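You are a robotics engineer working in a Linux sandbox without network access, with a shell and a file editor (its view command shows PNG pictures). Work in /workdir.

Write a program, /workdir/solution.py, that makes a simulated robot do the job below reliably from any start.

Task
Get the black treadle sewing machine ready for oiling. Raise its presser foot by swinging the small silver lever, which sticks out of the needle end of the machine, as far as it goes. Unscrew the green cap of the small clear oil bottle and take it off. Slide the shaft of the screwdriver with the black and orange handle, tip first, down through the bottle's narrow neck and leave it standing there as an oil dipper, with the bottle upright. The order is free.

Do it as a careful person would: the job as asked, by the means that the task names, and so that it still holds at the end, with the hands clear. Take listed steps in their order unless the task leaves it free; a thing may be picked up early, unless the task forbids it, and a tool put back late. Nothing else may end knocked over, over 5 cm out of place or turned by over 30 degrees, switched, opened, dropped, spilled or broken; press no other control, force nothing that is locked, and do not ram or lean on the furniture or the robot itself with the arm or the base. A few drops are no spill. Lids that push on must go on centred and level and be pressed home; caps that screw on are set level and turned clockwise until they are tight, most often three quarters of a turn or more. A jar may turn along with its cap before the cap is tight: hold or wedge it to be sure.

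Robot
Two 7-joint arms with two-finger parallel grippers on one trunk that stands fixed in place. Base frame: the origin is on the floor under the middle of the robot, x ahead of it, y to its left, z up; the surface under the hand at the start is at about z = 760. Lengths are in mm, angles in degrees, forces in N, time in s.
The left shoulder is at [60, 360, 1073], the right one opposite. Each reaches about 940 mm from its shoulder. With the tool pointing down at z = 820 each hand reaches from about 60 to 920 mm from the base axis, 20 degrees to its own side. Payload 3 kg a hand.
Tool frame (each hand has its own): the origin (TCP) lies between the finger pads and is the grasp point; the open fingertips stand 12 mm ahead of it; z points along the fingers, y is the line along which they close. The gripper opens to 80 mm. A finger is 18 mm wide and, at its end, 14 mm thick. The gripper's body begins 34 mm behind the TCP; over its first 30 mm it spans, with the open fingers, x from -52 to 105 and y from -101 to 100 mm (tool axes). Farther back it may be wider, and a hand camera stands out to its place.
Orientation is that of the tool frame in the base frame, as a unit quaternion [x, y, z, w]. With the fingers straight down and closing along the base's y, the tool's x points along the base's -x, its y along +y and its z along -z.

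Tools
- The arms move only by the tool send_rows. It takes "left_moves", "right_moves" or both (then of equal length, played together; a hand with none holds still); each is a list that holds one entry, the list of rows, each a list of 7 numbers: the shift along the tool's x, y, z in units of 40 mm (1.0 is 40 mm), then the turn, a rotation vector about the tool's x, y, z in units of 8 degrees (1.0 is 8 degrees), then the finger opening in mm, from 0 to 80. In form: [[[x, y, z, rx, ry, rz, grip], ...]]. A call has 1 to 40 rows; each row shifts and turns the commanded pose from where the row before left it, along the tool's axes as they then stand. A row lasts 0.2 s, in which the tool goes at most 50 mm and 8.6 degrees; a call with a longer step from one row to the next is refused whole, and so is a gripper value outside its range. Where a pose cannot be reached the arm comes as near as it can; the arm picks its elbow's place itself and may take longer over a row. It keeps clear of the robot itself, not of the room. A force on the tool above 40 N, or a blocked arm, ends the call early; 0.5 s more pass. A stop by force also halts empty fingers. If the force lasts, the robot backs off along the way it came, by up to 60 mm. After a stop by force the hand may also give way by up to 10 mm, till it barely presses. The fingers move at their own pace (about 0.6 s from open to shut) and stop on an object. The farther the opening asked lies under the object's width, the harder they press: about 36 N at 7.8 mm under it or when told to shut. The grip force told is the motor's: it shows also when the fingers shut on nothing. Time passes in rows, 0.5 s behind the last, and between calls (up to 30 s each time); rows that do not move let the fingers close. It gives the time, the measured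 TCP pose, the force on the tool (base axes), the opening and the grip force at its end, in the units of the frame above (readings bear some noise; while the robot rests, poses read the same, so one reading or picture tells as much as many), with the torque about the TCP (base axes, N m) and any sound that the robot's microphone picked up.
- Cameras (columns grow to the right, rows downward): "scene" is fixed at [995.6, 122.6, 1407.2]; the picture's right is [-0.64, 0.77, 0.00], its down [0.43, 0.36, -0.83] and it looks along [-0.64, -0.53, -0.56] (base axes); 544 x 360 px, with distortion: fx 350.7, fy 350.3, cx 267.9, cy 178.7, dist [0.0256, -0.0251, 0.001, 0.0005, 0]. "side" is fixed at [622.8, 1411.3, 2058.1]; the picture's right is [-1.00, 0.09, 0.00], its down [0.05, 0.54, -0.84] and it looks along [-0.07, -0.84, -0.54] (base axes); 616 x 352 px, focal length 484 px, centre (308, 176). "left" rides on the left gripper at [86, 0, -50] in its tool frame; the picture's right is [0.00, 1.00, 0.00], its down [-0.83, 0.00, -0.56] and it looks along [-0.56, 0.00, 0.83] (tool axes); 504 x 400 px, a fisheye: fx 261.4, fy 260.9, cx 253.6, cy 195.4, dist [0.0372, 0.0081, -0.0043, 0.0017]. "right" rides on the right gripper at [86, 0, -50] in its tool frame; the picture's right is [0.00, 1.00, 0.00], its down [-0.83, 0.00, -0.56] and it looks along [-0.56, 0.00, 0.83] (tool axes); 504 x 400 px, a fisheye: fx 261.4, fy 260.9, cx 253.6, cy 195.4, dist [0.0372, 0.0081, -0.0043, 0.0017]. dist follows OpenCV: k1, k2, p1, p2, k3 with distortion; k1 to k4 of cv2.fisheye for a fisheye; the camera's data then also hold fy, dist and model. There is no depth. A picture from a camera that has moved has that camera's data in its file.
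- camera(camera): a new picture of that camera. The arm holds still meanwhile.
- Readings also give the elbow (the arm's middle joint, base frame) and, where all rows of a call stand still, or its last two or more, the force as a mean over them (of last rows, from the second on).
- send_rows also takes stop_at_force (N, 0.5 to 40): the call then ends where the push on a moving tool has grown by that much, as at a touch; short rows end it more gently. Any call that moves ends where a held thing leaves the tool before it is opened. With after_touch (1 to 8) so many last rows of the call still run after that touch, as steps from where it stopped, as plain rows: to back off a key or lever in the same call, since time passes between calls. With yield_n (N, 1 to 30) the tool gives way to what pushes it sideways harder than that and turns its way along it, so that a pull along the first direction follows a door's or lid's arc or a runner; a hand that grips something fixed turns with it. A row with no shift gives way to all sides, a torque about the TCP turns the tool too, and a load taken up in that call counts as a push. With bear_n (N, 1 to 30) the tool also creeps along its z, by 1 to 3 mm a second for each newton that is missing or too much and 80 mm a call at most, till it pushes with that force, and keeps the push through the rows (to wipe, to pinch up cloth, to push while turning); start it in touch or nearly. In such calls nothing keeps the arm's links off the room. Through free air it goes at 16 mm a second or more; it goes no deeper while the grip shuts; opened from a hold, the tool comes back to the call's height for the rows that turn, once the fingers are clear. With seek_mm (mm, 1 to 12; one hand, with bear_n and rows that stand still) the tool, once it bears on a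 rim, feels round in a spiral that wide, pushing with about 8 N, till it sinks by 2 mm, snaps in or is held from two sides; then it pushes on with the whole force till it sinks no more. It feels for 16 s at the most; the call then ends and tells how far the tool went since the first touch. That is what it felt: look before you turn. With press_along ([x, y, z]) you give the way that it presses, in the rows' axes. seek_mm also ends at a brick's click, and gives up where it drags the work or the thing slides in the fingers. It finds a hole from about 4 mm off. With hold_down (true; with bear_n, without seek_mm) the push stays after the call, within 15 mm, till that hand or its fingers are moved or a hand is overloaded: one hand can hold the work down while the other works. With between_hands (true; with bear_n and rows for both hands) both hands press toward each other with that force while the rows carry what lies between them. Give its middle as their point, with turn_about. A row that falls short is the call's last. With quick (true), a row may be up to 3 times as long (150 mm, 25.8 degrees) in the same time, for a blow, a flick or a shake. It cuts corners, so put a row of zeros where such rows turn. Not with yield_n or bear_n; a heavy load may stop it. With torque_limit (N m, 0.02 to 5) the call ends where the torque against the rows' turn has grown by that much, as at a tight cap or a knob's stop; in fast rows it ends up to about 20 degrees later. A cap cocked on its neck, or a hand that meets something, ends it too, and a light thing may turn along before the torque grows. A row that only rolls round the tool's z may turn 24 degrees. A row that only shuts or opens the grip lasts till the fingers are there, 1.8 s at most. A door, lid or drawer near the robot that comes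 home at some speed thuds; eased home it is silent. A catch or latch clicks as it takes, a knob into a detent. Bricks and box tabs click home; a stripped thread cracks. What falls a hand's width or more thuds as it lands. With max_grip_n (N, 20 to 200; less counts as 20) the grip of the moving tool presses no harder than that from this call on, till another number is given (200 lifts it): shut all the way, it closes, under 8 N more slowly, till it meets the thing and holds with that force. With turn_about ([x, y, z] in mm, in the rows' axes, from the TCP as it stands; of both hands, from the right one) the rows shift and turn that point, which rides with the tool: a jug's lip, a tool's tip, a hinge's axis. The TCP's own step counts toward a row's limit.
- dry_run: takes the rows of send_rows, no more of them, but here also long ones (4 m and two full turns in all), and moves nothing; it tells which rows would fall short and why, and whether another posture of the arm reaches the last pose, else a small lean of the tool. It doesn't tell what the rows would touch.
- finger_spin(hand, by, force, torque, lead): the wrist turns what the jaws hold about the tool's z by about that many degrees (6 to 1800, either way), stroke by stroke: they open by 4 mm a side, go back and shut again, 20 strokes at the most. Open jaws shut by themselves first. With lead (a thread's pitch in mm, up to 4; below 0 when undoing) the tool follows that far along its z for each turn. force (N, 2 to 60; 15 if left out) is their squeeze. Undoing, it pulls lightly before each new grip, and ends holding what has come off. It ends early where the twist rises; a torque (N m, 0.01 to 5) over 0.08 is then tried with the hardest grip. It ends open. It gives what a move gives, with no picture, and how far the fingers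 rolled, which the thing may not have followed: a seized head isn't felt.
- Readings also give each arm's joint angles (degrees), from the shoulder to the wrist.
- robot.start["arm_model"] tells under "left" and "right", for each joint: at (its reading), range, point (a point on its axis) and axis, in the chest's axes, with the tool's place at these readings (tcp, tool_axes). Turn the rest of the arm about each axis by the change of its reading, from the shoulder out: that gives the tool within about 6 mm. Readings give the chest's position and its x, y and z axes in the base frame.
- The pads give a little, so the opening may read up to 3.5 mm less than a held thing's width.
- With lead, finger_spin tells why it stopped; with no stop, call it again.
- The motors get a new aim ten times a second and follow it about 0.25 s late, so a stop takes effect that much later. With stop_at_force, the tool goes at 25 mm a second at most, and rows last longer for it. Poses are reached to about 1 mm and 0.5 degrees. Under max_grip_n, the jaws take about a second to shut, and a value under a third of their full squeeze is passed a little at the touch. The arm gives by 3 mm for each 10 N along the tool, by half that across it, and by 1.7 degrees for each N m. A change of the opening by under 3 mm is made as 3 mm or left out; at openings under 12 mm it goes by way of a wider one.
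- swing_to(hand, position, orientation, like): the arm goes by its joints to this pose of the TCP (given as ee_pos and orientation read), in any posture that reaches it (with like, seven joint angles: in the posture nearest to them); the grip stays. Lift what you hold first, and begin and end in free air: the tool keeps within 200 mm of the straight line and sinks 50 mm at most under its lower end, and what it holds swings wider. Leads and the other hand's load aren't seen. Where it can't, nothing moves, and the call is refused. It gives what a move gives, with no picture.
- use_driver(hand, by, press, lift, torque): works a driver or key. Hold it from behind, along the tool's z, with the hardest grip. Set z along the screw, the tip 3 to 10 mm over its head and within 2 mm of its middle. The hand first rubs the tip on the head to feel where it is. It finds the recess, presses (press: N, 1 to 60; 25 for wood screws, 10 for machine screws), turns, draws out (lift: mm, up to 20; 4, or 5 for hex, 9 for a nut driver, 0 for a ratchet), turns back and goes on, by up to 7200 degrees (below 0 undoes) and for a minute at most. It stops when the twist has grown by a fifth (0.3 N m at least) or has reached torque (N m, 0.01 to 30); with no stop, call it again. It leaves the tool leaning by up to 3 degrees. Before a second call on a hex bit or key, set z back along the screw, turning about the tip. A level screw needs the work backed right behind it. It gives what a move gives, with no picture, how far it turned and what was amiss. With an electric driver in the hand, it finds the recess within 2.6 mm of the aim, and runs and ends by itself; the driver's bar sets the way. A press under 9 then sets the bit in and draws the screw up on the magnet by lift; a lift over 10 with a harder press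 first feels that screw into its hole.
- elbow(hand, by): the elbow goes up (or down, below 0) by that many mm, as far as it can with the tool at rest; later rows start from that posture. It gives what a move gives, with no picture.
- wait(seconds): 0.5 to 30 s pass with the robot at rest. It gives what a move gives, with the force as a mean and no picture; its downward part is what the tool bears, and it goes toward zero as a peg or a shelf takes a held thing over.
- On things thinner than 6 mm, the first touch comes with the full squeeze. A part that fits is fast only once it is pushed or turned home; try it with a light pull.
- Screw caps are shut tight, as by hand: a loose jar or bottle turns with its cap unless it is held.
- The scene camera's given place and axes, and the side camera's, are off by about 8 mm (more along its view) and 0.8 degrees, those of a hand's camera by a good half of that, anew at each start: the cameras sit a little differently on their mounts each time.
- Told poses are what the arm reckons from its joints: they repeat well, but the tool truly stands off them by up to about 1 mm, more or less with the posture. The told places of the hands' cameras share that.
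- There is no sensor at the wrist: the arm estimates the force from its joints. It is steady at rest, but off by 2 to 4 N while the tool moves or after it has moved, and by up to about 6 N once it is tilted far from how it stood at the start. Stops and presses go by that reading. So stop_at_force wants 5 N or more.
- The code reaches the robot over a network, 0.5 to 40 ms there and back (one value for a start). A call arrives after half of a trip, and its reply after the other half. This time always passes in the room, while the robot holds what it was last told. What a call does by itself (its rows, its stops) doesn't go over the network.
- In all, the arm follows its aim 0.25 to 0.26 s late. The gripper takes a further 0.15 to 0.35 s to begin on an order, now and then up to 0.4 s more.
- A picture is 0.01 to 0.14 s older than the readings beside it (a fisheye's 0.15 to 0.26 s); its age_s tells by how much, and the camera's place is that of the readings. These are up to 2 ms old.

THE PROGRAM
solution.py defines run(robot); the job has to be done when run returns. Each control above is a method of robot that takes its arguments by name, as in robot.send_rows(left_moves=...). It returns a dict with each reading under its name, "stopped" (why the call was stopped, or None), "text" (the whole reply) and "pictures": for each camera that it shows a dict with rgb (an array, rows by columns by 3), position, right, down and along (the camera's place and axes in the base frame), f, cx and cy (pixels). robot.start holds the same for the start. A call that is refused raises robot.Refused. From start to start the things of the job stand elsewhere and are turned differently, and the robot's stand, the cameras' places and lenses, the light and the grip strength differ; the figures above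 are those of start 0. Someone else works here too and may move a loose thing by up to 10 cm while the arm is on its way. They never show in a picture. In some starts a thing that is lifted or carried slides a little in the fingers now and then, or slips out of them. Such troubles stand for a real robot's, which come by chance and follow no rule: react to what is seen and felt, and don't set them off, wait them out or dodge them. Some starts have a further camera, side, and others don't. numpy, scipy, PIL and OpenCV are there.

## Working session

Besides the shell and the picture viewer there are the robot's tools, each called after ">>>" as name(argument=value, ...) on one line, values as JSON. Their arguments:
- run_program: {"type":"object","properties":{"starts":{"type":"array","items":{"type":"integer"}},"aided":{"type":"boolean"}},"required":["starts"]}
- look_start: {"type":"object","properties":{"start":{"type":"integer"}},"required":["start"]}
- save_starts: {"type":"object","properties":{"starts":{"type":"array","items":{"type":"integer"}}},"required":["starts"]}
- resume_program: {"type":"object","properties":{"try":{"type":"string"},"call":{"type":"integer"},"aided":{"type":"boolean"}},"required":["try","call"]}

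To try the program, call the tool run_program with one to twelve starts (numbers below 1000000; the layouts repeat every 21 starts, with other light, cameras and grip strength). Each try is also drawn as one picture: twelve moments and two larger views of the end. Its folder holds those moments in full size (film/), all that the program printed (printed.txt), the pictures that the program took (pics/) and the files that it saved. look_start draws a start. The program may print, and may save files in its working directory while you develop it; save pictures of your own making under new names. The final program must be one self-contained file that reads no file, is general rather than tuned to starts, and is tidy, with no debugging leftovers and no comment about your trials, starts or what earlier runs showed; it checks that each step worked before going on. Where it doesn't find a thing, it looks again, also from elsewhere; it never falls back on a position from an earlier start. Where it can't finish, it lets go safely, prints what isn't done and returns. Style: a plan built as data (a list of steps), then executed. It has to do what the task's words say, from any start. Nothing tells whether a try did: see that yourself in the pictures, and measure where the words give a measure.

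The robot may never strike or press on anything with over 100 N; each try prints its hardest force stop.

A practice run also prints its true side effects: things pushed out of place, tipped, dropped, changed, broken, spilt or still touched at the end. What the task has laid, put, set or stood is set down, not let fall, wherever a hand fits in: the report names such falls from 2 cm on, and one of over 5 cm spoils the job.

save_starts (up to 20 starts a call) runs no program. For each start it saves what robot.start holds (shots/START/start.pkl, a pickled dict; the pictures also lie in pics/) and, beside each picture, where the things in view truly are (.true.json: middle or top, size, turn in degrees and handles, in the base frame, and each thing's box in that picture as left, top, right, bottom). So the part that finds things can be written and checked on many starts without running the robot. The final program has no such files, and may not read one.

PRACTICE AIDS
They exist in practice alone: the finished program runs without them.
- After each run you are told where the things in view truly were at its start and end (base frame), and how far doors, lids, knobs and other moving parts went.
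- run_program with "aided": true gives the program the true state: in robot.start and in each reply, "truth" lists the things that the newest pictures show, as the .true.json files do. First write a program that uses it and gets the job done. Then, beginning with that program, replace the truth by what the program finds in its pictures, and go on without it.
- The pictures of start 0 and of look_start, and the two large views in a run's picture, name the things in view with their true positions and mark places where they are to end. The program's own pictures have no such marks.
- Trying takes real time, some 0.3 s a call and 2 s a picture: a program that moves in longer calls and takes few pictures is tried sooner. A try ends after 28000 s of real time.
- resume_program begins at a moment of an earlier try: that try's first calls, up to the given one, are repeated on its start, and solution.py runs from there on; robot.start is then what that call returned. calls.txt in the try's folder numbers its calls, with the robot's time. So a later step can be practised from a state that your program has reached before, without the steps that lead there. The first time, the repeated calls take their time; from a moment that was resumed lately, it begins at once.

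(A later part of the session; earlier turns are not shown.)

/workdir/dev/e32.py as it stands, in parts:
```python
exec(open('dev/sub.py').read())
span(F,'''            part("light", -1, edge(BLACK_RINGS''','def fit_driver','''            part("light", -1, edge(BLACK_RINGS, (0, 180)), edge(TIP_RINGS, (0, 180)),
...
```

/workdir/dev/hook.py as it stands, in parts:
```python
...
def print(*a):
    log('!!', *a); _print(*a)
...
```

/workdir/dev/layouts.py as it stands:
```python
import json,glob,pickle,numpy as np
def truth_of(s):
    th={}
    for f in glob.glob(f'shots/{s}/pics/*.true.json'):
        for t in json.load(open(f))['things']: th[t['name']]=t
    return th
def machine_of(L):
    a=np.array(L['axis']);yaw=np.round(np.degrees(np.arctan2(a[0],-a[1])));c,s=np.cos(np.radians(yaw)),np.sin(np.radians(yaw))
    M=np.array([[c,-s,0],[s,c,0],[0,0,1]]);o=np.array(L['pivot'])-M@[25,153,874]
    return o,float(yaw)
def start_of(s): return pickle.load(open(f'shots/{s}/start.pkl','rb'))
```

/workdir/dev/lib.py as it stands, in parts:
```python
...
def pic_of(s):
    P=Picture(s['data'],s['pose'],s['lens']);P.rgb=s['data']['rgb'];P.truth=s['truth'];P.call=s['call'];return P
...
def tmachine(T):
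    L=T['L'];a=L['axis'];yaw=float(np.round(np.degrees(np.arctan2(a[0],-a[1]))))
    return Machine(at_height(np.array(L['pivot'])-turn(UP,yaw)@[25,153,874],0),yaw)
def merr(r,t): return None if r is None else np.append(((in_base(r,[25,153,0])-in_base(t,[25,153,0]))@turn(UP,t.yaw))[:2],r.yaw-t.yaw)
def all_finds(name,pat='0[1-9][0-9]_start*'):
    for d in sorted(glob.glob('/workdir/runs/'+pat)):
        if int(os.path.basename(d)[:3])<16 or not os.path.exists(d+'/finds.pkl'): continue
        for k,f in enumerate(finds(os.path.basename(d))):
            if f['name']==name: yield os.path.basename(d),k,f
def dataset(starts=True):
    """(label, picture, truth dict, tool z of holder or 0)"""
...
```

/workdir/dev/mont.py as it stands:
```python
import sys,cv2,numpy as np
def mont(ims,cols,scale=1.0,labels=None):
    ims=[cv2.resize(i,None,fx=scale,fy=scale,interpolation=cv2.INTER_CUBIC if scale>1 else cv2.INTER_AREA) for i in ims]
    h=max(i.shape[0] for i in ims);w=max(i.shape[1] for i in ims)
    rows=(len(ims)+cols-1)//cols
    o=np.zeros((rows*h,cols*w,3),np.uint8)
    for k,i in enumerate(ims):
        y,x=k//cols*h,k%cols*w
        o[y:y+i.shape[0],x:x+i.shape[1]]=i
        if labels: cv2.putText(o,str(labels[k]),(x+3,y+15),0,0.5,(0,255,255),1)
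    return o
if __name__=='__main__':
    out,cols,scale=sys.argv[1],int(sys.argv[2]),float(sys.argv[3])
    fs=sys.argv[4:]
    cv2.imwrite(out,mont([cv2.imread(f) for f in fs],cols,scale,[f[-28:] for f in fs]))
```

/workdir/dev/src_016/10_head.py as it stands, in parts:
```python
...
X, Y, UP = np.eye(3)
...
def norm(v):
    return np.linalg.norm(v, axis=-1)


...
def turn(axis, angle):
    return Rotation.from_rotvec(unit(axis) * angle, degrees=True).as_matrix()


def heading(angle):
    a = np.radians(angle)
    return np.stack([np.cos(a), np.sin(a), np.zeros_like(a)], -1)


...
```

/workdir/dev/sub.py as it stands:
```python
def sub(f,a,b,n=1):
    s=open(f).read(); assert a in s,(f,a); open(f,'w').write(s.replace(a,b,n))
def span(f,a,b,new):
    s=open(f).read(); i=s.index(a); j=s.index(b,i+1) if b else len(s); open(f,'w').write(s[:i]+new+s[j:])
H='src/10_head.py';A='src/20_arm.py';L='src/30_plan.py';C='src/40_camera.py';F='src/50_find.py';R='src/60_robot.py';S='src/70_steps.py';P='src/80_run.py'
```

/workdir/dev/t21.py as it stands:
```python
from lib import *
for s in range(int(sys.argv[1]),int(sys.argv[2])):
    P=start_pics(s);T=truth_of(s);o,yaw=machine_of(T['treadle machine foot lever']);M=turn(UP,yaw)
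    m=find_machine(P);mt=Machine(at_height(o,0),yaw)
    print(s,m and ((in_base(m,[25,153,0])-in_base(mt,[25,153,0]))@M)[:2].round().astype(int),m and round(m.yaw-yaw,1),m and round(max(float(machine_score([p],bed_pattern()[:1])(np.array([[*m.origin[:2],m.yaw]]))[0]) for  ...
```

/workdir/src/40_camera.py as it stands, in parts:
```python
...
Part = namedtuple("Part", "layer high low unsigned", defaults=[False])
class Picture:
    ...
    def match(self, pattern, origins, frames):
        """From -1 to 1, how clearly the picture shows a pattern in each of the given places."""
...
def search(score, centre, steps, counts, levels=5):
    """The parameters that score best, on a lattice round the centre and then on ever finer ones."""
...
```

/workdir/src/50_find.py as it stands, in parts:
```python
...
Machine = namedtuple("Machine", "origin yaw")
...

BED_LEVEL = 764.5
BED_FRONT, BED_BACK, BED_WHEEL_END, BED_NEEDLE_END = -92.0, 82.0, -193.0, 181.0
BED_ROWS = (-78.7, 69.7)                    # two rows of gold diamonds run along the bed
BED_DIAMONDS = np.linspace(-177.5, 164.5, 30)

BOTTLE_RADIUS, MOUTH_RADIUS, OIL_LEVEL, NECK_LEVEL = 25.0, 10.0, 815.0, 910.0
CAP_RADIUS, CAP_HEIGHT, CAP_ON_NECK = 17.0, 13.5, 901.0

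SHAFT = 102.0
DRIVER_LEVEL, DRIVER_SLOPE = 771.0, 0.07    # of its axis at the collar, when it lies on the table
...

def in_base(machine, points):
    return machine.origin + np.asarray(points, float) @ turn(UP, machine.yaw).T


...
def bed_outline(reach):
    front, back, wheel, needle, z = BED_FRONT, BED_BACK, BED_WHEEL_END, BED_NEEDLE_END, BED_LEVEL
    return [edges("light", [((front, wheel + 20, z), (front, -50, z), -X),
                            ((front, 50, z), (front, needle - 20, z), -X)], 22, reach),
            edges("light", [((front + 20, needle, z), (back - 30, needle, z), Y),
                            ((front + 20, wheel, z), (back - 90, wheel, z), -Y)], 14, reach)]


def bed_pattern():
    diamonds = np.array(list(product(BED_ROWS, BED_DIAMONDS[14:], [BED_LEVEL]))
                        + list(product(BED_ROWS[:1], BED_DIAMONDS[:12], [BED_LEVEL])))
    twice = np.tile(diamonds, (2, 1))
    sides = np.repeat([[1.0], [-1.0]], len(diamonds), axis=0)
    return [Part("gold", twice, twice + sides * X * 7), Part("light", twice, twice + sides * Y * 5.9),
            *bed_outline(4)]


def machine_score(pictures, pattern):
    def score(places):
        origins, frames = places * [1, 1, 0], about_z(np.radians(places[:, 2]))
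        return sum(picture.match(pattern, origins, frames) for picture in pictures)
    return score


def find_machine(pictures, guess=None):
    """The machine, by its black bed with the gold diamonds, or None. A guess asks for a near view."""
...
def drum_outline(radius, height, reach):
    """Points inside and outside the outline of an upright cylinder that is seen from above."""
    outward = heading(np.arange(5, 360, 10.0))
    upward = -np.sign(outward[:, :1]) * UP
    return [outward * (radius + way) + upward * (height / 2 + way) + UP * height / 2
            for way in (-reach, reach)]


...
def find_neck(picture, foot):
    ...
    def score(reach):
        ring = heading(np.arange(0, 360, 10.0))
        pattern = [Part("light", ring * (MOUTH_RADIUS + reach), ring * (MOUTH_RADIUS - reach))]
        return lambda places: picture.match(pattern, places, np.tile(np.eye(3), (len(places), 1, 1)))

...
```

View /workdir/view/a.png

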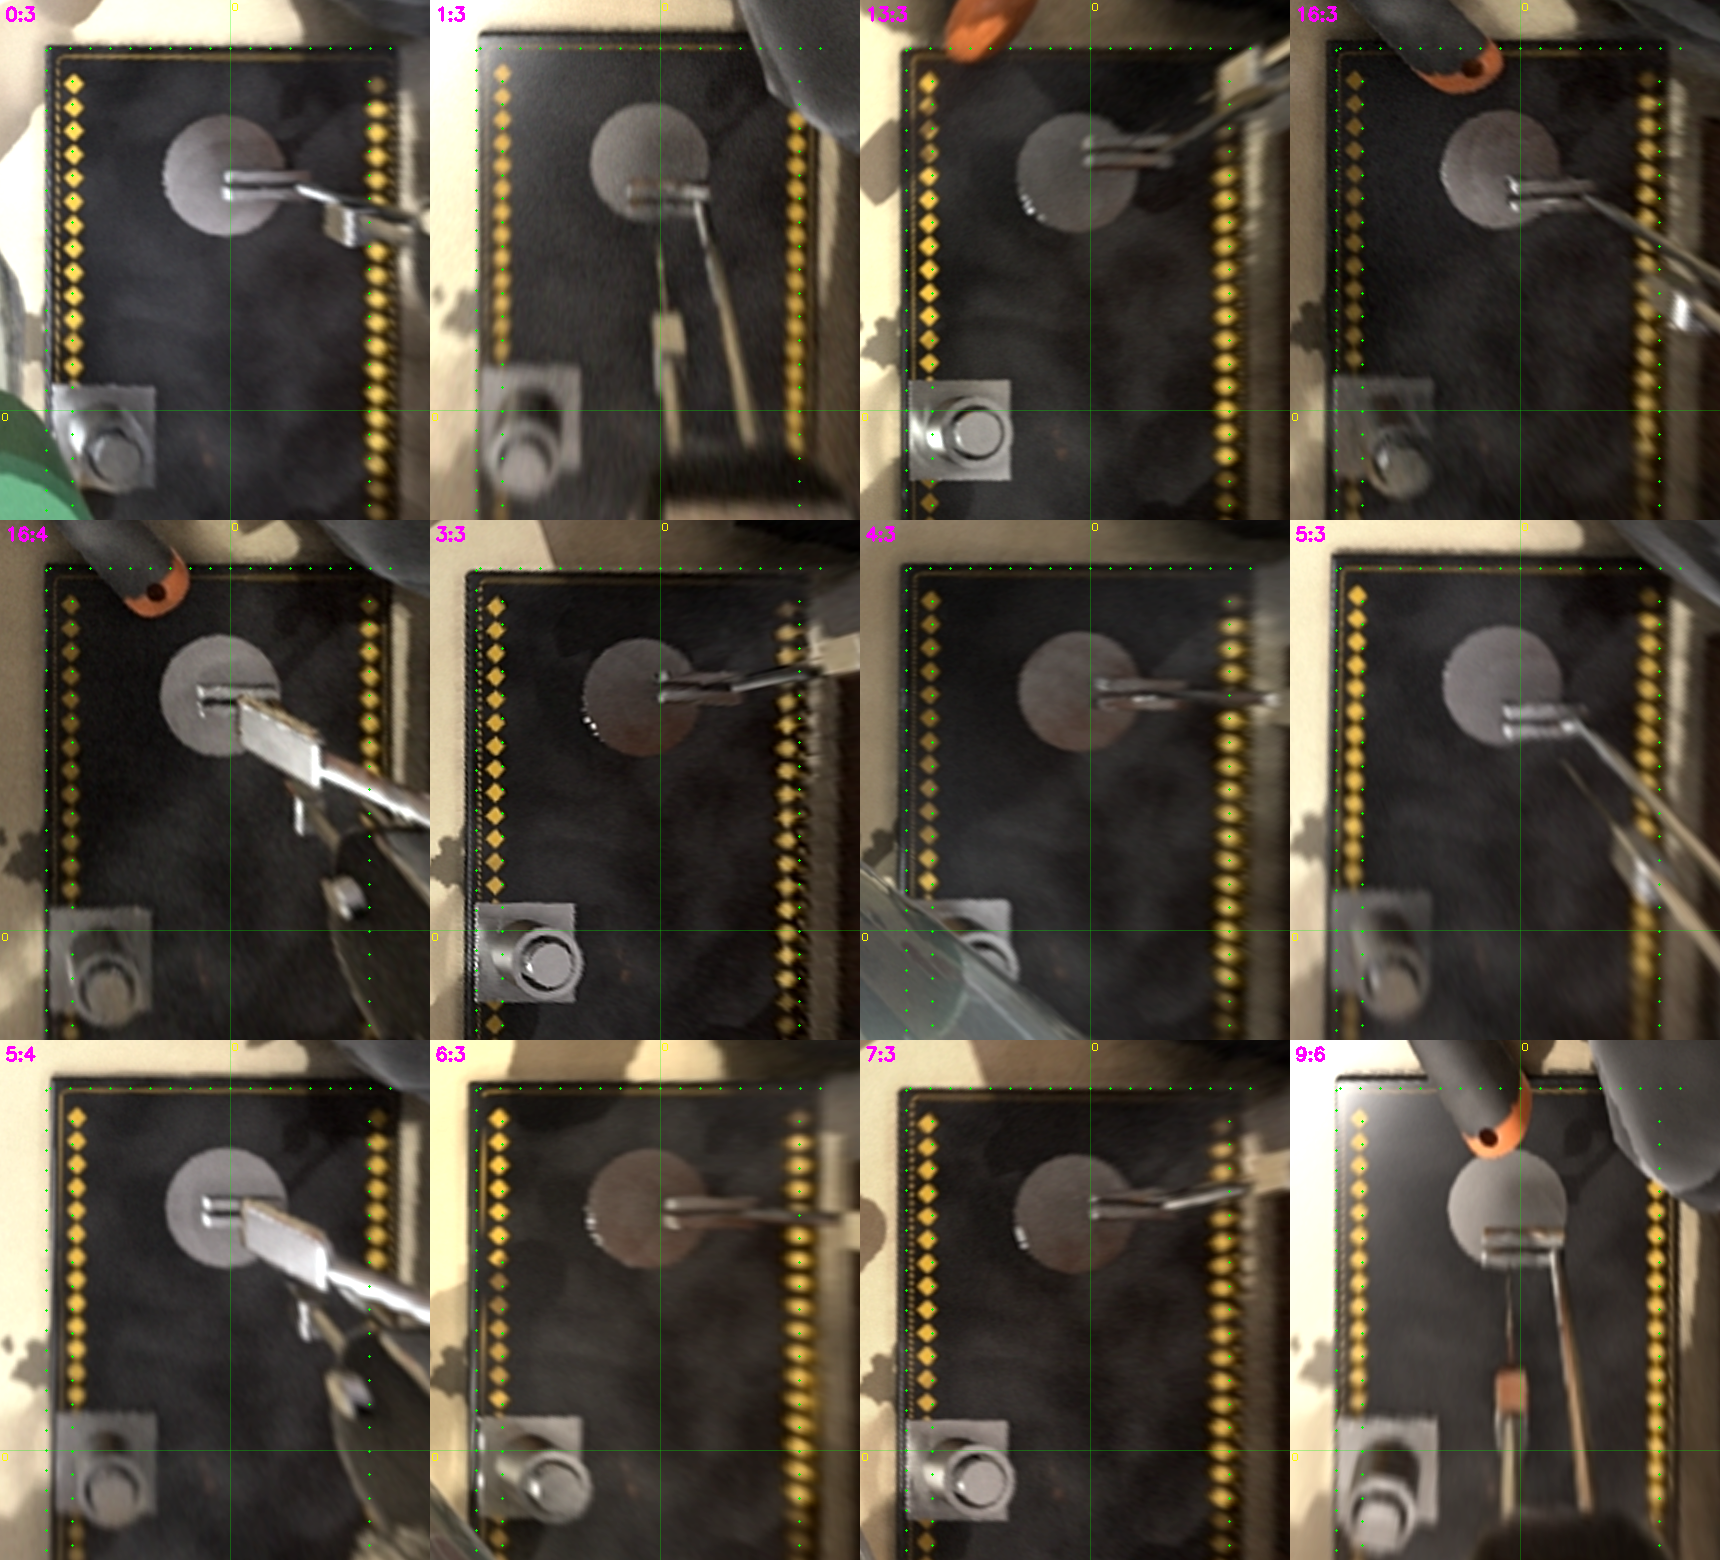

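```bash
cd /workdir && cat > dev/v9.py <<'E'
from lib import *
ring=heading(np.arange(0,360,10.))
A=[];D=[]
for lab,P,T in dataset(False):
    m=tmachine(T);e=(P.eye-m.origin)@turn(UP,m.yaw);c=np.array([-3,118,764.5])
    if norm(e-c)>380 or (e[2]-764)/norm(e-c)<.5 or lab.startswith('start13:') and 'oil' in lab: continue
    fr=turn(UP,m.yaw)[None]
    def sc(q):
        return np.array([P.match([Part('light',c+[x,y,0]+ring*(r-1.2),c+[x,y,0]+ring*(r+1.2))],m.origin[None],fr)[0] for x,y,r in q])
    q,s=search(sc,(0,0,29.5),(1.5,1.5,1),(5,5,1),3)
    if s<.45: continue
    dm=np.array(list(product(BED_ROWS[:1],BED_DIAMONDS[19:],[764.5])));tw=np.tile(dm,(2,1));sd=np.repeat([[1.],[-1.]],len(dm),0)
    pat=[Part('gold',tw,tw+sd*X*6),Part('light',tw,tw+sd*Y*5.9)]
    q2,s2=search(lambda q:P.match(pat,m.origin+q@fr[0].T,np.repeat(fr,len(q),0)),[*q[:2],0],(.7,.7,0),(6,6,0),3)
    print(lab,e,q,round(s,2),q2[:2],round(s2,2))
    A.append([*((e-c)[:2]/(e[2]-764)),*q])
    if s2>.5: D.append([*((e-[-79,110,764])[:2]/(e[2]-764)),*q2])
for A in (A,D):
    A=np.array(A);n=len(A)
    M=np.vstack([np.column_stack([np.ones(n),np.zeros(n),A[:,0]]),np.column_stack([np.zeros(n),np.ones(n),A[:,1]])]);y=np.concatenate([A[:,2],A[:,3]])
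    x=np.linalg.lstsq(M,y,rcond=None)[0];print(n,'dx dy lower',x,'rms',np.std(y-M@x),np.median(A[:,4]))
E
python dev/v9.py | tail -42
```

```text
start16:3:mach [-195.2  253.1  930.3] [-6.8  2.2 30. ] 0.69 [-5.2  1.6] 0.88
start16:4:mach [-124.3  272.3  972.9] [-2.2 -0.8 30.5] 0.78 [-0.5 -2. ] 0.9
start16:5:cap [-206.   229.3  968.6] [-3.  -1.5 30.2] 0.77 [-0.6 -3.1] 0.63
start16:6:cap [-206.1    6.6 1042.7] [-3.8 -1.1 30.2] 0.51 [-2.2 -1.8] 0.81
start16:7:neck [-178.9  103.1 1047.7] [-4.5 -0.8 29.5] 0.53 [-3.3 -1.4] 0.86
start16:8:lyin [-160.2  302.7  918.1] [-4.5  4.9 30. ] 0.75 [-3.5  3.8] 0.86
start16:9:lyin [-220.7  288.6 1022.7] [-3.4  4.5 30.2] 0.71 [-1.8  3.5] 0.84
start16:10:lyin [-157.7  304.9  917.7] [-4.9  5.2 29.8] 0.77 [-3.5  4.2] 0.85
start16:11:lyin [-218.2  290.9 1023.2] [-3.   5.2 30.5] 0.71 [-2.  4.] 0.85
start16:16:lyin [ 44.6 378.7 967.4] [-0.8  0.  30.5] 0.76 [ 0.3 -1.7] 0.66
start16:19:lyin [-209.6   80.8  970.6] [-4.9  0.  30. ] 0.57 [-2.6 -0.3] 0.85
start16:22:lyin [-210.1   82.8  970.1] [-4.9  0.4 30. ] 0.58 [-2.4 -0.1] 0.85
start3:3:mach [-231.5   69.2  926.9] [-7.1 -1.5 29.5] 0.67 [-4.  -1.7] 0.96
start3:4:mach [-186.5  183.9  972. ] [-5.2  1.1 29.8] 0.8 [-3.5  0.4] 0.97
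start3:5:mach [-186.2  187.3  971.8] [-5.2  1.5 29.8] 0.8 [-3.7  1. ] 0.96
start3:6:cap [-278.1  217.4  969. ] [-2.6  3.8 30.2] 0.57 [-0.7  2.4] 0.79
start3:7:cap [-214.   265.1 1038. ] [-6.4  2.6 30. ] 0.71 [-5.3  2.1] 0.71
start3:8:neck [-151.2  214.6 1043.2] [-3.   3.4 30.2] 0.66 [-2.1  2.2] 0.87
start4:3:mach [-240.1  130.9  929.4] [-2.6  1.5 30.2] 0.64 [-1.6  0.8] 0.91
start4:4:cap [-248.7  111.9  971.4] [ 0.8  2.6 30.5] 0.63 [0.9 1.4] 0.89
start4:5:cap [-165.1  104.9 1044.3] [-3.8  3.8 30. ] 0.63 [-1.7  2.4] 0.9
start4:10:neck [-151.3   15.3 1046.4] [-1.9  1.5 30.2] 0.68 [-0.5  1. ] 0.85
start5:3:mach [-148.1  297.5  924.7] [-6.4  4.5 29.8] 0.66 [-4.5  4.3] 0.85
start5:4:mach [-119.7  258.4  968.7] [ 0.8  3.4 30.5] 0.73 [0.9 2.8] 0.9
start5:7:neck [-240.6  119.2 1051. ] [-1.1  4.1 30.2] 0.6 [-0.4  2.9] 0.9
start6:3:mach [-244.8  140.8  926.6] [-3.8  2.6 30.2] 0.49 [-2.4  2.1] 0.88
start6:4:cap [-226.1  105.6  972.9] [-3.4  3.  30. ] 0.6 [-2.7  1.2] 0.19
start6:7:oil [-292.2  195.1  973.2] [-4.5  2.6 30. ] 0.46 [-2.6  1.8] 0.82
start6:9:lyin [ -1.4 344.6 946.3] [-3.4  6.  30. ] 0.7 [-0.8  4.2] 0.71
start6:10:oil [ -97.7  287.8 1039.1] [ 0.8  4.1 30. ] 0.48 [1.1 4.3] 0.87
start6:12:oil [ -97.6  287.6 1039. ] [ 1.1  4.5 30.2] 0.48 [1.1 4.3] 0.86
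start6:14:oil [ -97.6  287.6 1039. ] [ 0.8  4.5 30. ] 0.48 [1.3 4.3] 0.86
start6:18:oil [ -97.6  287.6 1039. ] [ 0.8  4.5 30. ] 0.48 [1.3 4.3] 0.86
start6:26:rais [ -97.6  287.7 1039. ] [ 0.8  4.5 30. ] 0.5 [1.1 4.3] 0.86
start7:3:mach [-229.4   70.1  928.9] [-5.6  0.4 29.8] 0.61 [-3.2 -0.3] 0.93
start7:4:cap [-256.7  151.6  976.8] [ 0.4  0.  30.2] 0.7 [ 2.5 -1.8] 0.72
start9:6:mach [ -9.3 320.5 925.5] [-3.4  2.6 30.5] 0.61 [-1.1  1.8] 0.75
start9:7:mach [-13.7 334.3 926.1] [-3.8  2.2 30.2] 0.7 [-3.4  0.9] 0.77
start9:12:neck [-234.9  144.8 1040.3] [-0.8  0.8 30.2] 0.63 [-0.1 -0.1] 0.9
start9:13:lyin [-75.1 273.1 948.3] [-2.6  3.8 29.8] 0.69 [-1.8  2.5] 0.9
50 dx dy lower [-1.3  1.4  2.2] rms 1.9166639430078731 30.25
48 dx dy lower [-0.8  0.7  1.8] rms 1.804205866152857 0.0
```

```bash
cd /workdir && cat > dev/e33.py <<'E'
exec(open('dev/sub.py').read())
span(F,'BED_LEVEL = ','BOTTLE_RADIUS, MOUTH','''BED_LEVEL = 762.5
BED_FRONT, BED_BACK, BED_WHEEL_END, BED_NEEDLE_END = -93.5, 82.0, -193.0, 182.5
BED_ROWS = (-79.5, 68.9)                    # two rows of gold diamonds run along the bed
BED_DIAMONDS = np.linspace(-176.8, 165.2, 30)
NEEDLE_PLATE, NEEDLE_PLATE_RADIUS = np.array([-4.3, 119.4, BED_LEVEL]), 30.2

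''')
span(F,'def bed_pattern','def machine_score','''def bed_pattern():
    diamonds = np.array(list(product(BED_ROWS, BED_DIAMONDS[14:], [BED_LEVEL]))
                        + list(product(BED_ROWS[:1], BED_DIAMONDS[:12], [BED_LEVEL])))
    twice = np.tile(diamonds, (2, 1))
    sides = np.repeat([[1.0], [-1.0]], len(diamonds), axis=0)
    plate = Part("light", *(NEEDLE_PLATE + CIRCLE * (NEEDLE_PLATE_RADIUS + way) for way in (-3, 3)))
    return [Part("gold", twice, twice + sides * X * 7),
            Part("light", twice, twice + sides * Y * 5.9), plate, plate, *bed_outline(4)]


''')
sub(F,'''SHAFT = 102.0''','''SHAFT = 102.0''')
sub(F,'''

def in_base''','''
CIRCLE = heading(np.arange(5, 360, 10.0))


def in_base''')
sub(F,'''    outward = heading(np.arange(5, 360, 10.0))
    upward = -np.sign(outward[:, :1]) * UP
    return [outward * (radius''','''    upward = -np.sign(CIRCLE[:, :1]) * UP
    return [CIRCLE * (radius''')
sub(F,'''        ring = heading(np.arange(0, 360, 10.0))
        pattern = [Part("light", ring * (MOUTH_RADIUS + reach), ring * (MOUTH_RADIUS - reach))]''','''        pattern = [Part("light", CIRCLE * (MOUTH_RADIUS + reach), CIRCLE * (MOUTH_RADIUS - reach))]''')
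E
python dev/e33.py; cat > dev/t32.py <<'E'
from lib import *
for run,k,f in all_finds('find_machine'):
    if k==0: continue
    Ps=[pic_of(s) for s in f['pictures']];t=tmachine(f['truth'])
    print(run[4:],k,merr(find_machine(Ps,Machine(*f['args'][0])),t),merr(find_machine(Ps,Machine(t.origin+[8,-12,0],t.yaw+1)),t),merr(find_machine(Ps,Machine(t.origin+[-8,12,0],t.yaw-1)),t))
E
python dev/t32.py; export OMP_NUM_THREADS=1 OPENBLAS_NUM_THREADS=1; (python dev/t21.py 0 20 > /tmp/a0.txt & python dev/t21.py 20 40 > /tmp/a1.txt; wait); cat /tmp/a0.txt /tmp/a1.txt; echo; grep -h -B2 ' 12 \[' runs/016_start*/log.txt | grep send_ | grep -v ' 12 \[' | awk -F'F' '{print $2}' | tr '\n' ' '; grep -c click runs/016_start*/log.txt
```

```text
start0 3 [ 3.6 -2.9 -0.1] [ 3.7 -2.9 -0.1] [ 3.7 -2.9 -0. ]
start1 3 [ 0.3  3.  -0.1] [ 0.2  3.  -0.1] [ 0.   3.  -0.1]
start13 3 [-0.5 -0.2  0. ] [-0.3 -0.1 -0.1] [-0.2 -0.2 -0.1]
start16 3 [-4.   0.6  0.3] [-3.9  0.6  0.2] [-4.   0.7  0.3]
start16 4 [ 1.3 -3.3 -0. ] [ 1.3 -3.3 -0.1] [ 1.3 -3.3 -0. ]
start3 3 [-2.  -1.8 -0.2] [-2.  -1.8 -0.2] [-2.  -1.8 -0.2]
start3 4 [-1.9 -1.2 -0.5] [-2.  -0.5  0.1] [-1.8 -0.4  0.2]
start3 5 [-2.1 -0.1 -0.4] [-2.   0.3  0.1] [-2.2  0.3  0.2]
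start4 3 [ 1.3 -0.9 -0.6] [ 1.2 -0.7 -0.5] [ 1.2 -0.9 -0.6]
start5 3 [-3.   1.7 -0.5] [-3.1  1.7 -0.4] [-3.1  1.7 -0.4]
start5 4 [ 4.4  1.5 -0.2] [ 4.4  1.5 -0.3] [ 4.1  1.7 -0.2]
start6 3 [ 0.1  0.9 -0. ] [ 0.1  0.9 -0.1] [ 0.2  0.9 -0. ]
start7 3 [-1.  -0.5 -0.4] [-1.1 -0.5 -0.4] [-1.1 -0.5 -0.3]
start9 6 [-1.9 -3.   0.1] [-0.6 -0.3 -0.4] [-1.9 -3.1  0.1]
start9 7 [-2.3 -3.6  0. ] [-2.3 -3.6  0. ] [-2.4 -3.6  0. ]
start9 8 [-2.  -3.9  0.1] [-2.1 -3.9  0.2] [-1.9 -4.   0.1]
start9 9 [-2.  -3.7  0. ] [-2.  -3.7  0. ] [-1.8 -3.6  0. ]
0 [-1 -9] -0.6 0.44 | 1 [-3 -4] -0.3 0.33 | 2 [1 8] -0.3 0.33 | 3 [-2 -3] -0.2 0.34 | 4 [-3 -1] -0.0 0.39 | 5 [-7  1] -0.2 0.36 | 6 [-1 -2] -0.5 0.21 | 7 [-3 -2] 0.1 0.32 | 8 [-3  1] 0.2 0.36 | 9 [ 1 -3] 0.1 0.25 | 10 [-4 -1] -0.1 0.36 | 11 [-3  1] 0.2 0.23 | 12 [-1  0] -0.0 0.48 | 13 [-1  0] 0.1 0.34 | 14 [-1  1] 0.5 0.38 | 15 [-1  6] 0.0 0.45 | 16 [-2  1] 0.0 0.45 | 17 [ 3 -2] 0.2 0.32 | 18 [2 2] 0.0 0.41 | 19 [1 1] 0.3 0.49 | 20 [-1 -1] -0.2 0.28 | 21 [-1 -2] 0.2 0.46 | 22 [4 0] 0.1 0.36 | 23 [-3  7] 0.5 0.32 | 24 [-3  0] 0.4 0.56 | 25 [-2  2] 0.1 0.4 | 26 [-4 -2] 0.5 0.27 | 27 [-3  5] 0.7 0.17 | 28 [-2  1] 0.2 0.48 | 29 [-5 -3] -0.4 0.37 | 30 [-2 10] -1.4 0.18 | 31 [ 0 -2] -0.1 0.37 | 32 [-4  0] 0.4 0.4 | 33 [-1  0] 0.1 0.45 | 34 [-6 -2] 0.0 0.34 | 35 [4 1] 0.5 0.31 | 36 [0 0] 0.3 0.37 | 37 [-3 -2] 0.0 0.34 | 38 [-3  1] -0.1 0.3 | 39 [-3  4] -0.2 0.35 | 
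 [-0.3 -1.  -1.6]     [ 1.2  0.4 -1.4]     [ 0.8 -1.  -0.6]     [-0.4 -1.7  1. ]     [-1.  -0.5  0.3]     [ 1.  -0.8 -0.9]     [-0.6  3.  -0.4]     [-0.7  2.  -0.3]     [-2.3  1.  -1.7]     [-1.   1.7 -1.6]     [-1.4  3.1 -2.1]     [-1.8  2.7 -0.2]     [-0.4  3.3  0. ]     [-1.9  0.1 -2.5]    runs/016_start0/log.txt:1
runs/016_start1/log.txt:1
runs/016_start13/log.txt:1
runs/016_start16/log.txt:1
runs/016_start3/log.txt:1
runs/016_start4/log.txt:1
runs/016_start5/log.txt:1
runs/016_start6/log.txt:1
runs/016_start7/log.txt:1
runs/016_start9/log.txt:1
```

```bash
cd /workdir && for s in 4 5 16; do echo "=== $s"; cut -c1-150 runs/016_start$s/log.txt | grep -v ' swing ' | grep -v 'camer' | grep -v travel | sed -n '/== look into the neck/,$p' | head -$([ $s = 4 ] && echo 75 || echo 48); grep -m4 'truth [BD]' runs/016_start$s/log.txt; done
```

```text
=== 4
== look into the neck
   > find_neck 6 ('err', array([-1.2, -0. ,  0. ]))
== pick up the screwdriver
   > find_lying_driver 7 ('err', array([ 0.2, -9.9, -0.9]), 'tip', array([ -1.3, -10. ,  -0.9]))
76 141.6 R1707 l send_ 4  [ 665.7 -115.7  808.5] w 55.9 F [ 0.2  0.1 -0.1]   
77 143.5 R1726 l send_ 7 9 [ 666.3 -127.4  776.3] w 55.9 F [ 0.  -0.7  0.7]   
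78 145.4 R1747 l send_ 2  [ 667.1 -127.3  776.4] w 32.7 F [-1.3  0.   0.5]   
79 147.0 R1769 l send_ 5  [ 665.6 -118.6  824.8] w 22.8 F [ 0.5 -1.1 -0.9]  stopped in row 5 (left hand): the held thing left the tool; the commanded 
      truth D [673.0, -169.0, 775.0] yaw -87.0 tilt 0  [[670.0, -113.0, 775.0]]
!! pick up the screwdriver: the screwdriver slipped out of the left hand
== find the screwdriver
80 149.3 R1790 l send_ 4  [ 665.8 -119.   874.2] w 0.0 F [ 0.2 -0.4  1. ]   
   > find_raised_driver 8 None
   > find_lying_driver 9 ('err', array([ 0. , -2.1, -0.9]), 'tip', array([-0.6, -2.1, -0.9]))
== look into the neck
   > find_neck 10 ('err', array([-1.1, -1. ,  0. ]))
== pick up the screwdriver
91 166.3 R1950 l send_ 2  [670.  -71.9 879.8] w 79.4 F [ 0.1  0.2 -0.4]   
   > find_lying_driver 11 ('err', array([-0.4, -9.9, -0.9]), 'tip', array([ -1.1, -10. ,  -0.9]))
94 168.8 R1974 l send_ 4  [ 670.1 -105.3  809.8] w 55.5 F [-0.2  0.3  0.3]   
      truth D [688.0, -225.0, 775.0] yaw -86.0 tilt 0  [[684.0, -169.0, 775.0]]
95 170.8 R1997 l send_ 7 9 [ 670.8 -117.4  775.6] w 55.5 F [-0.4 -0.8  0.5]   
      truth D [697.0, -257.0, 775.0] yaw -86.0 tilt 0  [[692.0, -201.0, 775.0]]
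96 172.3 R2013 l send_ 2  [ 670.9 -117.4  775.9] w 0.0 F [-0.4 -0.8  0.5]   
!! pick up the screwdriver: the screwdriver did not come between the fingers
== pick up the screwdriver
97 175.7 R2051 l send_ 2  [ 670.9 -117.4  775.9] w 56.2 F [-0.3 -0.9  0.5]   
98 178.1 R2075 l send_ 9  [669.2 -79.5 879.7] w 56.2 F [ 0.3 -0.9 -0.2]   
100 180.2 R2097 l send_ 2  [669.2 -79.6 879.6] w 80.2 F [-0.1 -0.4  0. ]   
   > find_lying_driver 12 None
   > find_lying_driver 13 ('err', array([-1.6, -8.7, -0.9]), 'tip', array([-4.5, -8.9, -0.9]))
!! pick up the screwdriver: the screwdriver is not where it was
== pick up the screwdriver
111 197.7 R2281 r send_ 2  [ 692.1 -216.8  885.9] w 80.2 F [-1.8 -1.3  0.9]   
   > find_lying_driver 14 ('err', array([ 0.2, -1.8, -0.9]), 'tip', array([-1.1, -1.9, -0.9]))
114 200.2 R2313 r send_ 4  [ 693.7 -209.3  811.2] w 55.9 F [-1.3 -1.1  2.4]   
115 202.2 R2332 r send_ 7 9 [ 693.6 -209.1  776.9] w 55.9 F [-1.4  0.6  2. ]   
116 204.0 R2351 r send_ 2  [ 693.5 -209.   776.1] w 32.7 F [0.  0.5 1.4]   
117 206.3 R2373 r send_ 5  [ 693.2 -208.6  826. ] w 32.7 F [-1.4 -0.6  0.4]   
      truth D [697.0, -257.0, 826.0] yaw -86.0 tilt 0  [[692.0, -201.0, 825.0]]
== stand the screwdriver in the bottle
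      truth D [644.0, -270.0, 862.0] yaw -31.0 tilt 21  [[595.0, -241.0, 866.0]]
      truth D [579.0, -317.0, 918.0] yaw 6.0 tilt 49  [[533.0, -322.0, 951.0]]
      truth D [523.0, -387.0, 1023.0] yaw 27.0 tilt 79  [[511.0, -394.0, 1077.0]]
      truth D [518.0, -393.0, 1035.0] yaw 29.0 tilt 82  [[509.0, -399.0, 1091.0]]
      truth D [504.0, -402.0, 1033.0] yaw 71.0 tilt 86  [[503.0, -406.0, 1089.0]]
   > find_oil 15 ('err', array([3.1, 0.2, 0. ]))
   > find_raised_driver 16 None
!! stand the screwdriver in the bottle: the screwdriver is not to be seen in the hand
== stand the screwdriver in the bottle
137 239.4 R2681 r send_ 2  [ 502.4 -404.9 1081.9] w 31.9 F [-1.9  1.6 -3.1]   
   > find_oil 17 ('err', array([2.7, 0.3, 0. ]))
   > find_raised_driver 18 ('err', array([ 0. , -1.2, -0.1]), 'tip', array([ 2.1, -2.1, -0. ]))
147 252.0 R2795 r send_ 1  [ 505.1 -401.8 1080.8] w 31.9 F [-3.5  0.5 -3.4]   
      truth D [504.0, -399.0, 1032.0] yaw 102.0 tilt 87  [[505.0, -403.0, 1089.0]]
   > find_oil 19 ('err', array([2.7, 0.2, 0. ]))
   > find_raised_driver 20 ('err', array([ 2.6, -0.8,  0.9]), 'tip', array([ 6. , -3. ,  0.8]))
152 255.8 R2829 r send_ 3  [ 502.5 -403.6 1067.7] w 31.9 F [-2.4  0.2 -2.8]   
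      truth D [502.0, -400.0, 1019.0] yaw 96.0 tilt 86  [[502.0, -405.0, 1075.0]]
153 257.9 R2845 r send_ 8 7 [ 502.5 -403.8 1052. ] w 31.9 F [-3.4  0.6 -2.5]   
      truth D [502.0, -400.0, 1003.0] yaw 97.0 tilt 86  [[502.0, -405.0, 1060.0]]
154 261.9 R2879 r send_ 17 8 [ 503.  -404.3  968.2] w 31.9 F [-2.2  1.2 -3.2]   
      truth D [502.0, -401.0, 920.0] yaw 96.0 tilt 86  [[503.0, -406.0, 976.0]]
155 264.3 R2903 r send_ 15 7 [ 503.  -404.8  958.1] w 31.9 F [-3.2  0.3 -2.3]  stopped in row 10 (right hand): the force on the tool changed by as muc
      truth D [502.0, -401.0, 909.0] yaw 96.0 tilt 86  [[503.0, -406.0, 966.0]]
156 265.9 R2916 r send_ 2  [ 502.8 -404.4  958.1] w 80.2 F [-2.8  0.8 -2.5]   
157 267.6 R2929 r send_ 6  [ 520.9 -335.2  958.1] w 80.2 F [-3.3 -1.8 -1.9]   
   > find_raised_driver 21 ('err', array([-1.1,  1. , -2.1]), 'tip', array([-1.2,  3.1, -2. ]))
== clear the hands
!! The machine is ready for oiling.
      truth B [503.0, -406.0, 835.0] yaw -47.0 tilt 0  
      truth D [670.0, -179.0, 775.0] yaw -86.0 tilt 0  [[666.0, -123.0, 775.0]]
      truth D [673.0, -169.0, 775.0] yaw -87.0 tilt 0  [[670.0, -113.0, 775.0]]
      truth D [688.0, -225.0, 775.0] yaw -86.0 tilt 0  [[684.0, -169.0, 775.0]]
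=== 5
== look into the neck
   > find_neck 7 ('err', array([-0.8,  0.4,  0. ]))
== pick up the screwdriver
   > find_lying_driver 8 ('err', array([ 3.2,  2. , -0.9]), 'tip', array([ 4.3,  0.7, -0.9]))
77 153.4 R1709 r send_ 4  [616.7 136.7 812.3] w 55.9 F [-0.4  1.   1. ]   
      truth D [708.0, 215.0, 775.0] yaw 37.0 tilt 0  [[663.0, 181.0, 775.0]]
78 155.4 R1731 r send_ 7 9 [616.1 136.5 776.7] w 55.9 F [ 0.4 -0.5  1.1]   
      truth D [714.0, 221.0, 775.0] yaw 38.0 tilt 0  [[669.0, 187.0, 775.0]]
79 156.9 R1747 r send_ 2  [616.1 136.5 776.7] w 0.0 F [ 0.4 -0.6  1. ]   
!! pick up the screwdriver: the screwdriver did not come between the fingers
== pick up the screwdriver
80 160.4 R1784 r send_ 2  [616.1 136.5 776.7] w 56.2 F [ 0.3 -0.5  1.1]   
81 162.8 R1809 r send_ 9  [616.  136.4 886.1] w 56.2 F [ 0.1  1.5 -1.8]   
83 165.4 R1836 r send_ 2  [600.8 124.1 884.7] w 79.9 F [-1.2 -0.7 -0.5]   
   > find_lying_driver 9 None
   > find_lying_driver 10 ('err', array([ 4.7,  1.2, -0.9]), 'tip', array([ 4.9,  0.9, -0.9]))
!! pick up the screwdriver: the screwdriver is not where it was
== pick up the screwdriver
93 181.9 R2008 l send_ 2  [678.6 192.5 885.5] w 79.9 F [-0.7  0.5 -1.3]   
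   > find_lying_driver 11 ('err', array([ 1.2, -0.2, -0.9]), 'tip', array([ 2.1, -1.3, -0.9]))
96 184.4 R2035 l send_ 4  [675.  191.5 811.7] w 55.9 F [-0.9  0.  -0.2]   
97 186.4 R2055 l send_ 7 9 [674.5 192.1 776.1] w 55.9 F [ 1.1  0.2 -0.2]   
98 188.2 R2072 l send_ 2  [674.3 192.2 775.8] w 32.6 F [ 0.1  0.9 -0.4]   
99 190.5 R2092 l send_ 5  [674.9 191.  825.5] w 32.6 F [ 0.7 -0.1 -1.6]   
      truth D [714.0, 221.0, 825.0] yaw 37.0 tilt 0  [[669.0, 187.0, 825.0]]
== stand the screwdriver in the bottle
100 203.8 R2216 l send_ 23  [ 735.5   51.3 1081.8] w 32.6 F [-2.5  2.8 -1.5]   
      truth D [734.0, 55.0, 1032.0] yaw 106.0 tilt 86  [[736.0, 50.0, 1089.0]]
   > find_oil 12 ('err', array([ 1.9, -1.2,  0. ]))
   > find_raised_driver 13 ('err', array([-0.6, -1.3, -0.8]), 'tip', array([-2.9, -1.9, -0.8]))
107 211.9 R2292 l send_ 1  [ 736.3   49.1 1082. ] w 32.6 F [-3.1  0.8 -3.8]   
      truth D [736.0, 52.0, 1033.0] yaw 89.0 tilt 86  [[736.0, 48.0, 1089.0]]
   > find_oil 14 ('err', array([ 2.1, -1.1,  0. ]))
   > find_raised_driver 15 ('err', array([-0.5, -1.4, -1.2]), 'tip', array([-3. , -2.2, -1.2]))
112 215.5 R2327 l send_ 3  [ 736.3   49.3 1070.3] w 32.6 F [-2.7  1.1 -1.4]   
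      truth D [737.0, 52.0, 1021.0] yaw 83.0 tilt 86  [[736.0, 48.0, 1077.0]]
113 217.7 R2346 l send_ 8 7 [ 736.6   49.2 1053.6] w 32.6 F [-4.4  0.7 -2. ]   
      truth D [737.0, 52.0, 1004.0] yaw 83.0 tilt 86  [[737.0, 48.0, 1060.0]]
114 221.6 R2377 l send_ 17 8 [736.5  49.9 970.6] w 32.6 F [-2.4  1.4 -2.4]   
      truth D [737.0, 53.0, 921.0] yaw 83.0 tilt 86  [[737.0, 49.0, 977.0]]
115 224.4 R2403 l send_ 15 7 [737.1  50.  958.5] w 32.6 F [-2.1  0.4  0.7]  stopped in row 11 (left hand): the force on the tool changed by as much as
      truth D [737.0, 53.0, 909.0] yaw 83.0 tilt 86  [[737.0, 49.0, 965.0]]
116 226.2 R2416 l send_ 2  [737.1  50.2 958.4] w 79.9 F [-2.1  0.1  0.1]   
      truth D [737.0, 53.0, 909.0] yaw 72.0 tilt 87  [[737.0, 50.0, 965.0]]
117 227.7 R2426 l send_ 5  [719.2 116.6 960.8] w 79.9 F [-2.6 -0.6 -2.9]   
   > find_raised_driver 16 ('err', array([ 1.4, -1.1, -3.7]), 'tip', array([ 3.7, -0.3, -3.6]))
== clear the hands
!! The machine is ready for oiling.
      truth B [737.0, 50.0, 835.0] yaw -48.0 tilt 0  
      truth D [662.0, 172.0, 775.0] yaw 38.0 tilt 0  [[618.0, 137.0, 775.0]]
      truth B [738.0, 52.0, 835.0] yaw -48.0 tilt 0  
      truth B [739.0, 49.0, 835.0] yaw -43.0 tilt 0  
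=== 16
== look into the neck
   > find_neck 7 ('err', array([-0.2,  0.1,  0. ]))
== pick up the screwdriver
   > find_lying_driver 8 None
   > find_lying_driver 9 ('err', array([ 0.8,  2.4, -0.9]), 'tip', array([ 0.2,  1.8, -0.9]))
!! pick up the screwdriver: the screwdriver is not where it was
== pick up the screwdriver
   > find_lying_driver 10 None
   > find_lying_driver 11 ('err', array([ 0.9,  2.9, -0.9]), 'tip', array([ 0. ,  2.1, -0.9]))
!! pick up the screwdriver: the screwdriver is not where it was
== pick up the screwdriver
   > find_lying_driver 12 None
   > find_lying_driver 13 ('err', array([ 2.5,  0.9, -0.9]), 'tip', array([ 1.2, -0.3, -0.9]))
!! pick up the screwdriver: the screwdriver is not where it was
== pick up the screwdriver
   > find_lying_driver 14 None
   > find_lying_driver 15 None
   > find_lying_driver 16 ('err', array([ 0.1, -2.6, -0.9]), 'tip', array([-1.7, -4.4, -0.9]))
!! pick up the screwdriver: the screwdriver is not where it was
== pick up the screwdriver
102 178.2 R1918 r send_ 2  [740.5 -70.5 883.1] w 80.0 F [ 0.3  0.  -0.6]   
   > find_lying_driver 17 None
   > find_lying_driver 18 None
   > find_lying_driver 19 ('err', array([-0.7, -0.4, -0.9]), 'tip', array([-0. ,  0.2, -0.9]))
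!! pick up the screwdriver: the screwdriver is not where it was
== pick up the screwdriver
   > find_lying_driver 20 None
   > find_lying_driver 21 None
   > find_lying_driver 22 ('err', array([-0.7, -0.5, -0.9]), 'tip', array([-0.2,  0. , -0.9]))
!! pick up the screwdriver: the screwdriver is not where it was
== pick up the screwdriver
   > find_lying_driver 23 None
   > find_lying_driver 24 None
   > find_lying_driver 25 ('err', array([-0.5, -1.1, -0.9]), 'tip', array([-0.1, -0.7, -0.9]))
!! pick up the screwdriver: the screwdriver is not where it was
== pick up the screwdriver
   > find_lying_driver 26 None
   > find_lying_driver 27 None
   > find_lying_driver 28 ('err', array([-0.8, -0.7, -0.9]), 'tip', array([-0.3, -0.2, -0.9]))
!! pick up the screwdriver: the screwdriver is not where it was
== pick up the screwdriver
   > find_lying_driver 29 None
   > find_lying_driver 30 None
   > find_lying_driver 31 ('err', array([-0.2, -0.6, -0.9]), 'tip', array([ 0.3, -0.2, -0.9]))
!! pick up the screwdriver: the screwdriver is not where it was
== pick up the screwdriver
   > find_lying_driver 32 None
   > find_lying_driver 33 None
      truth B [655.0, -216.0, 835.0] yaw 41.0 tilt 0  
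      truth D [727.0, -55.0, 775.0] yaw 134.0 tilt 0  [[766.0, -96.0, 775.0]]
```

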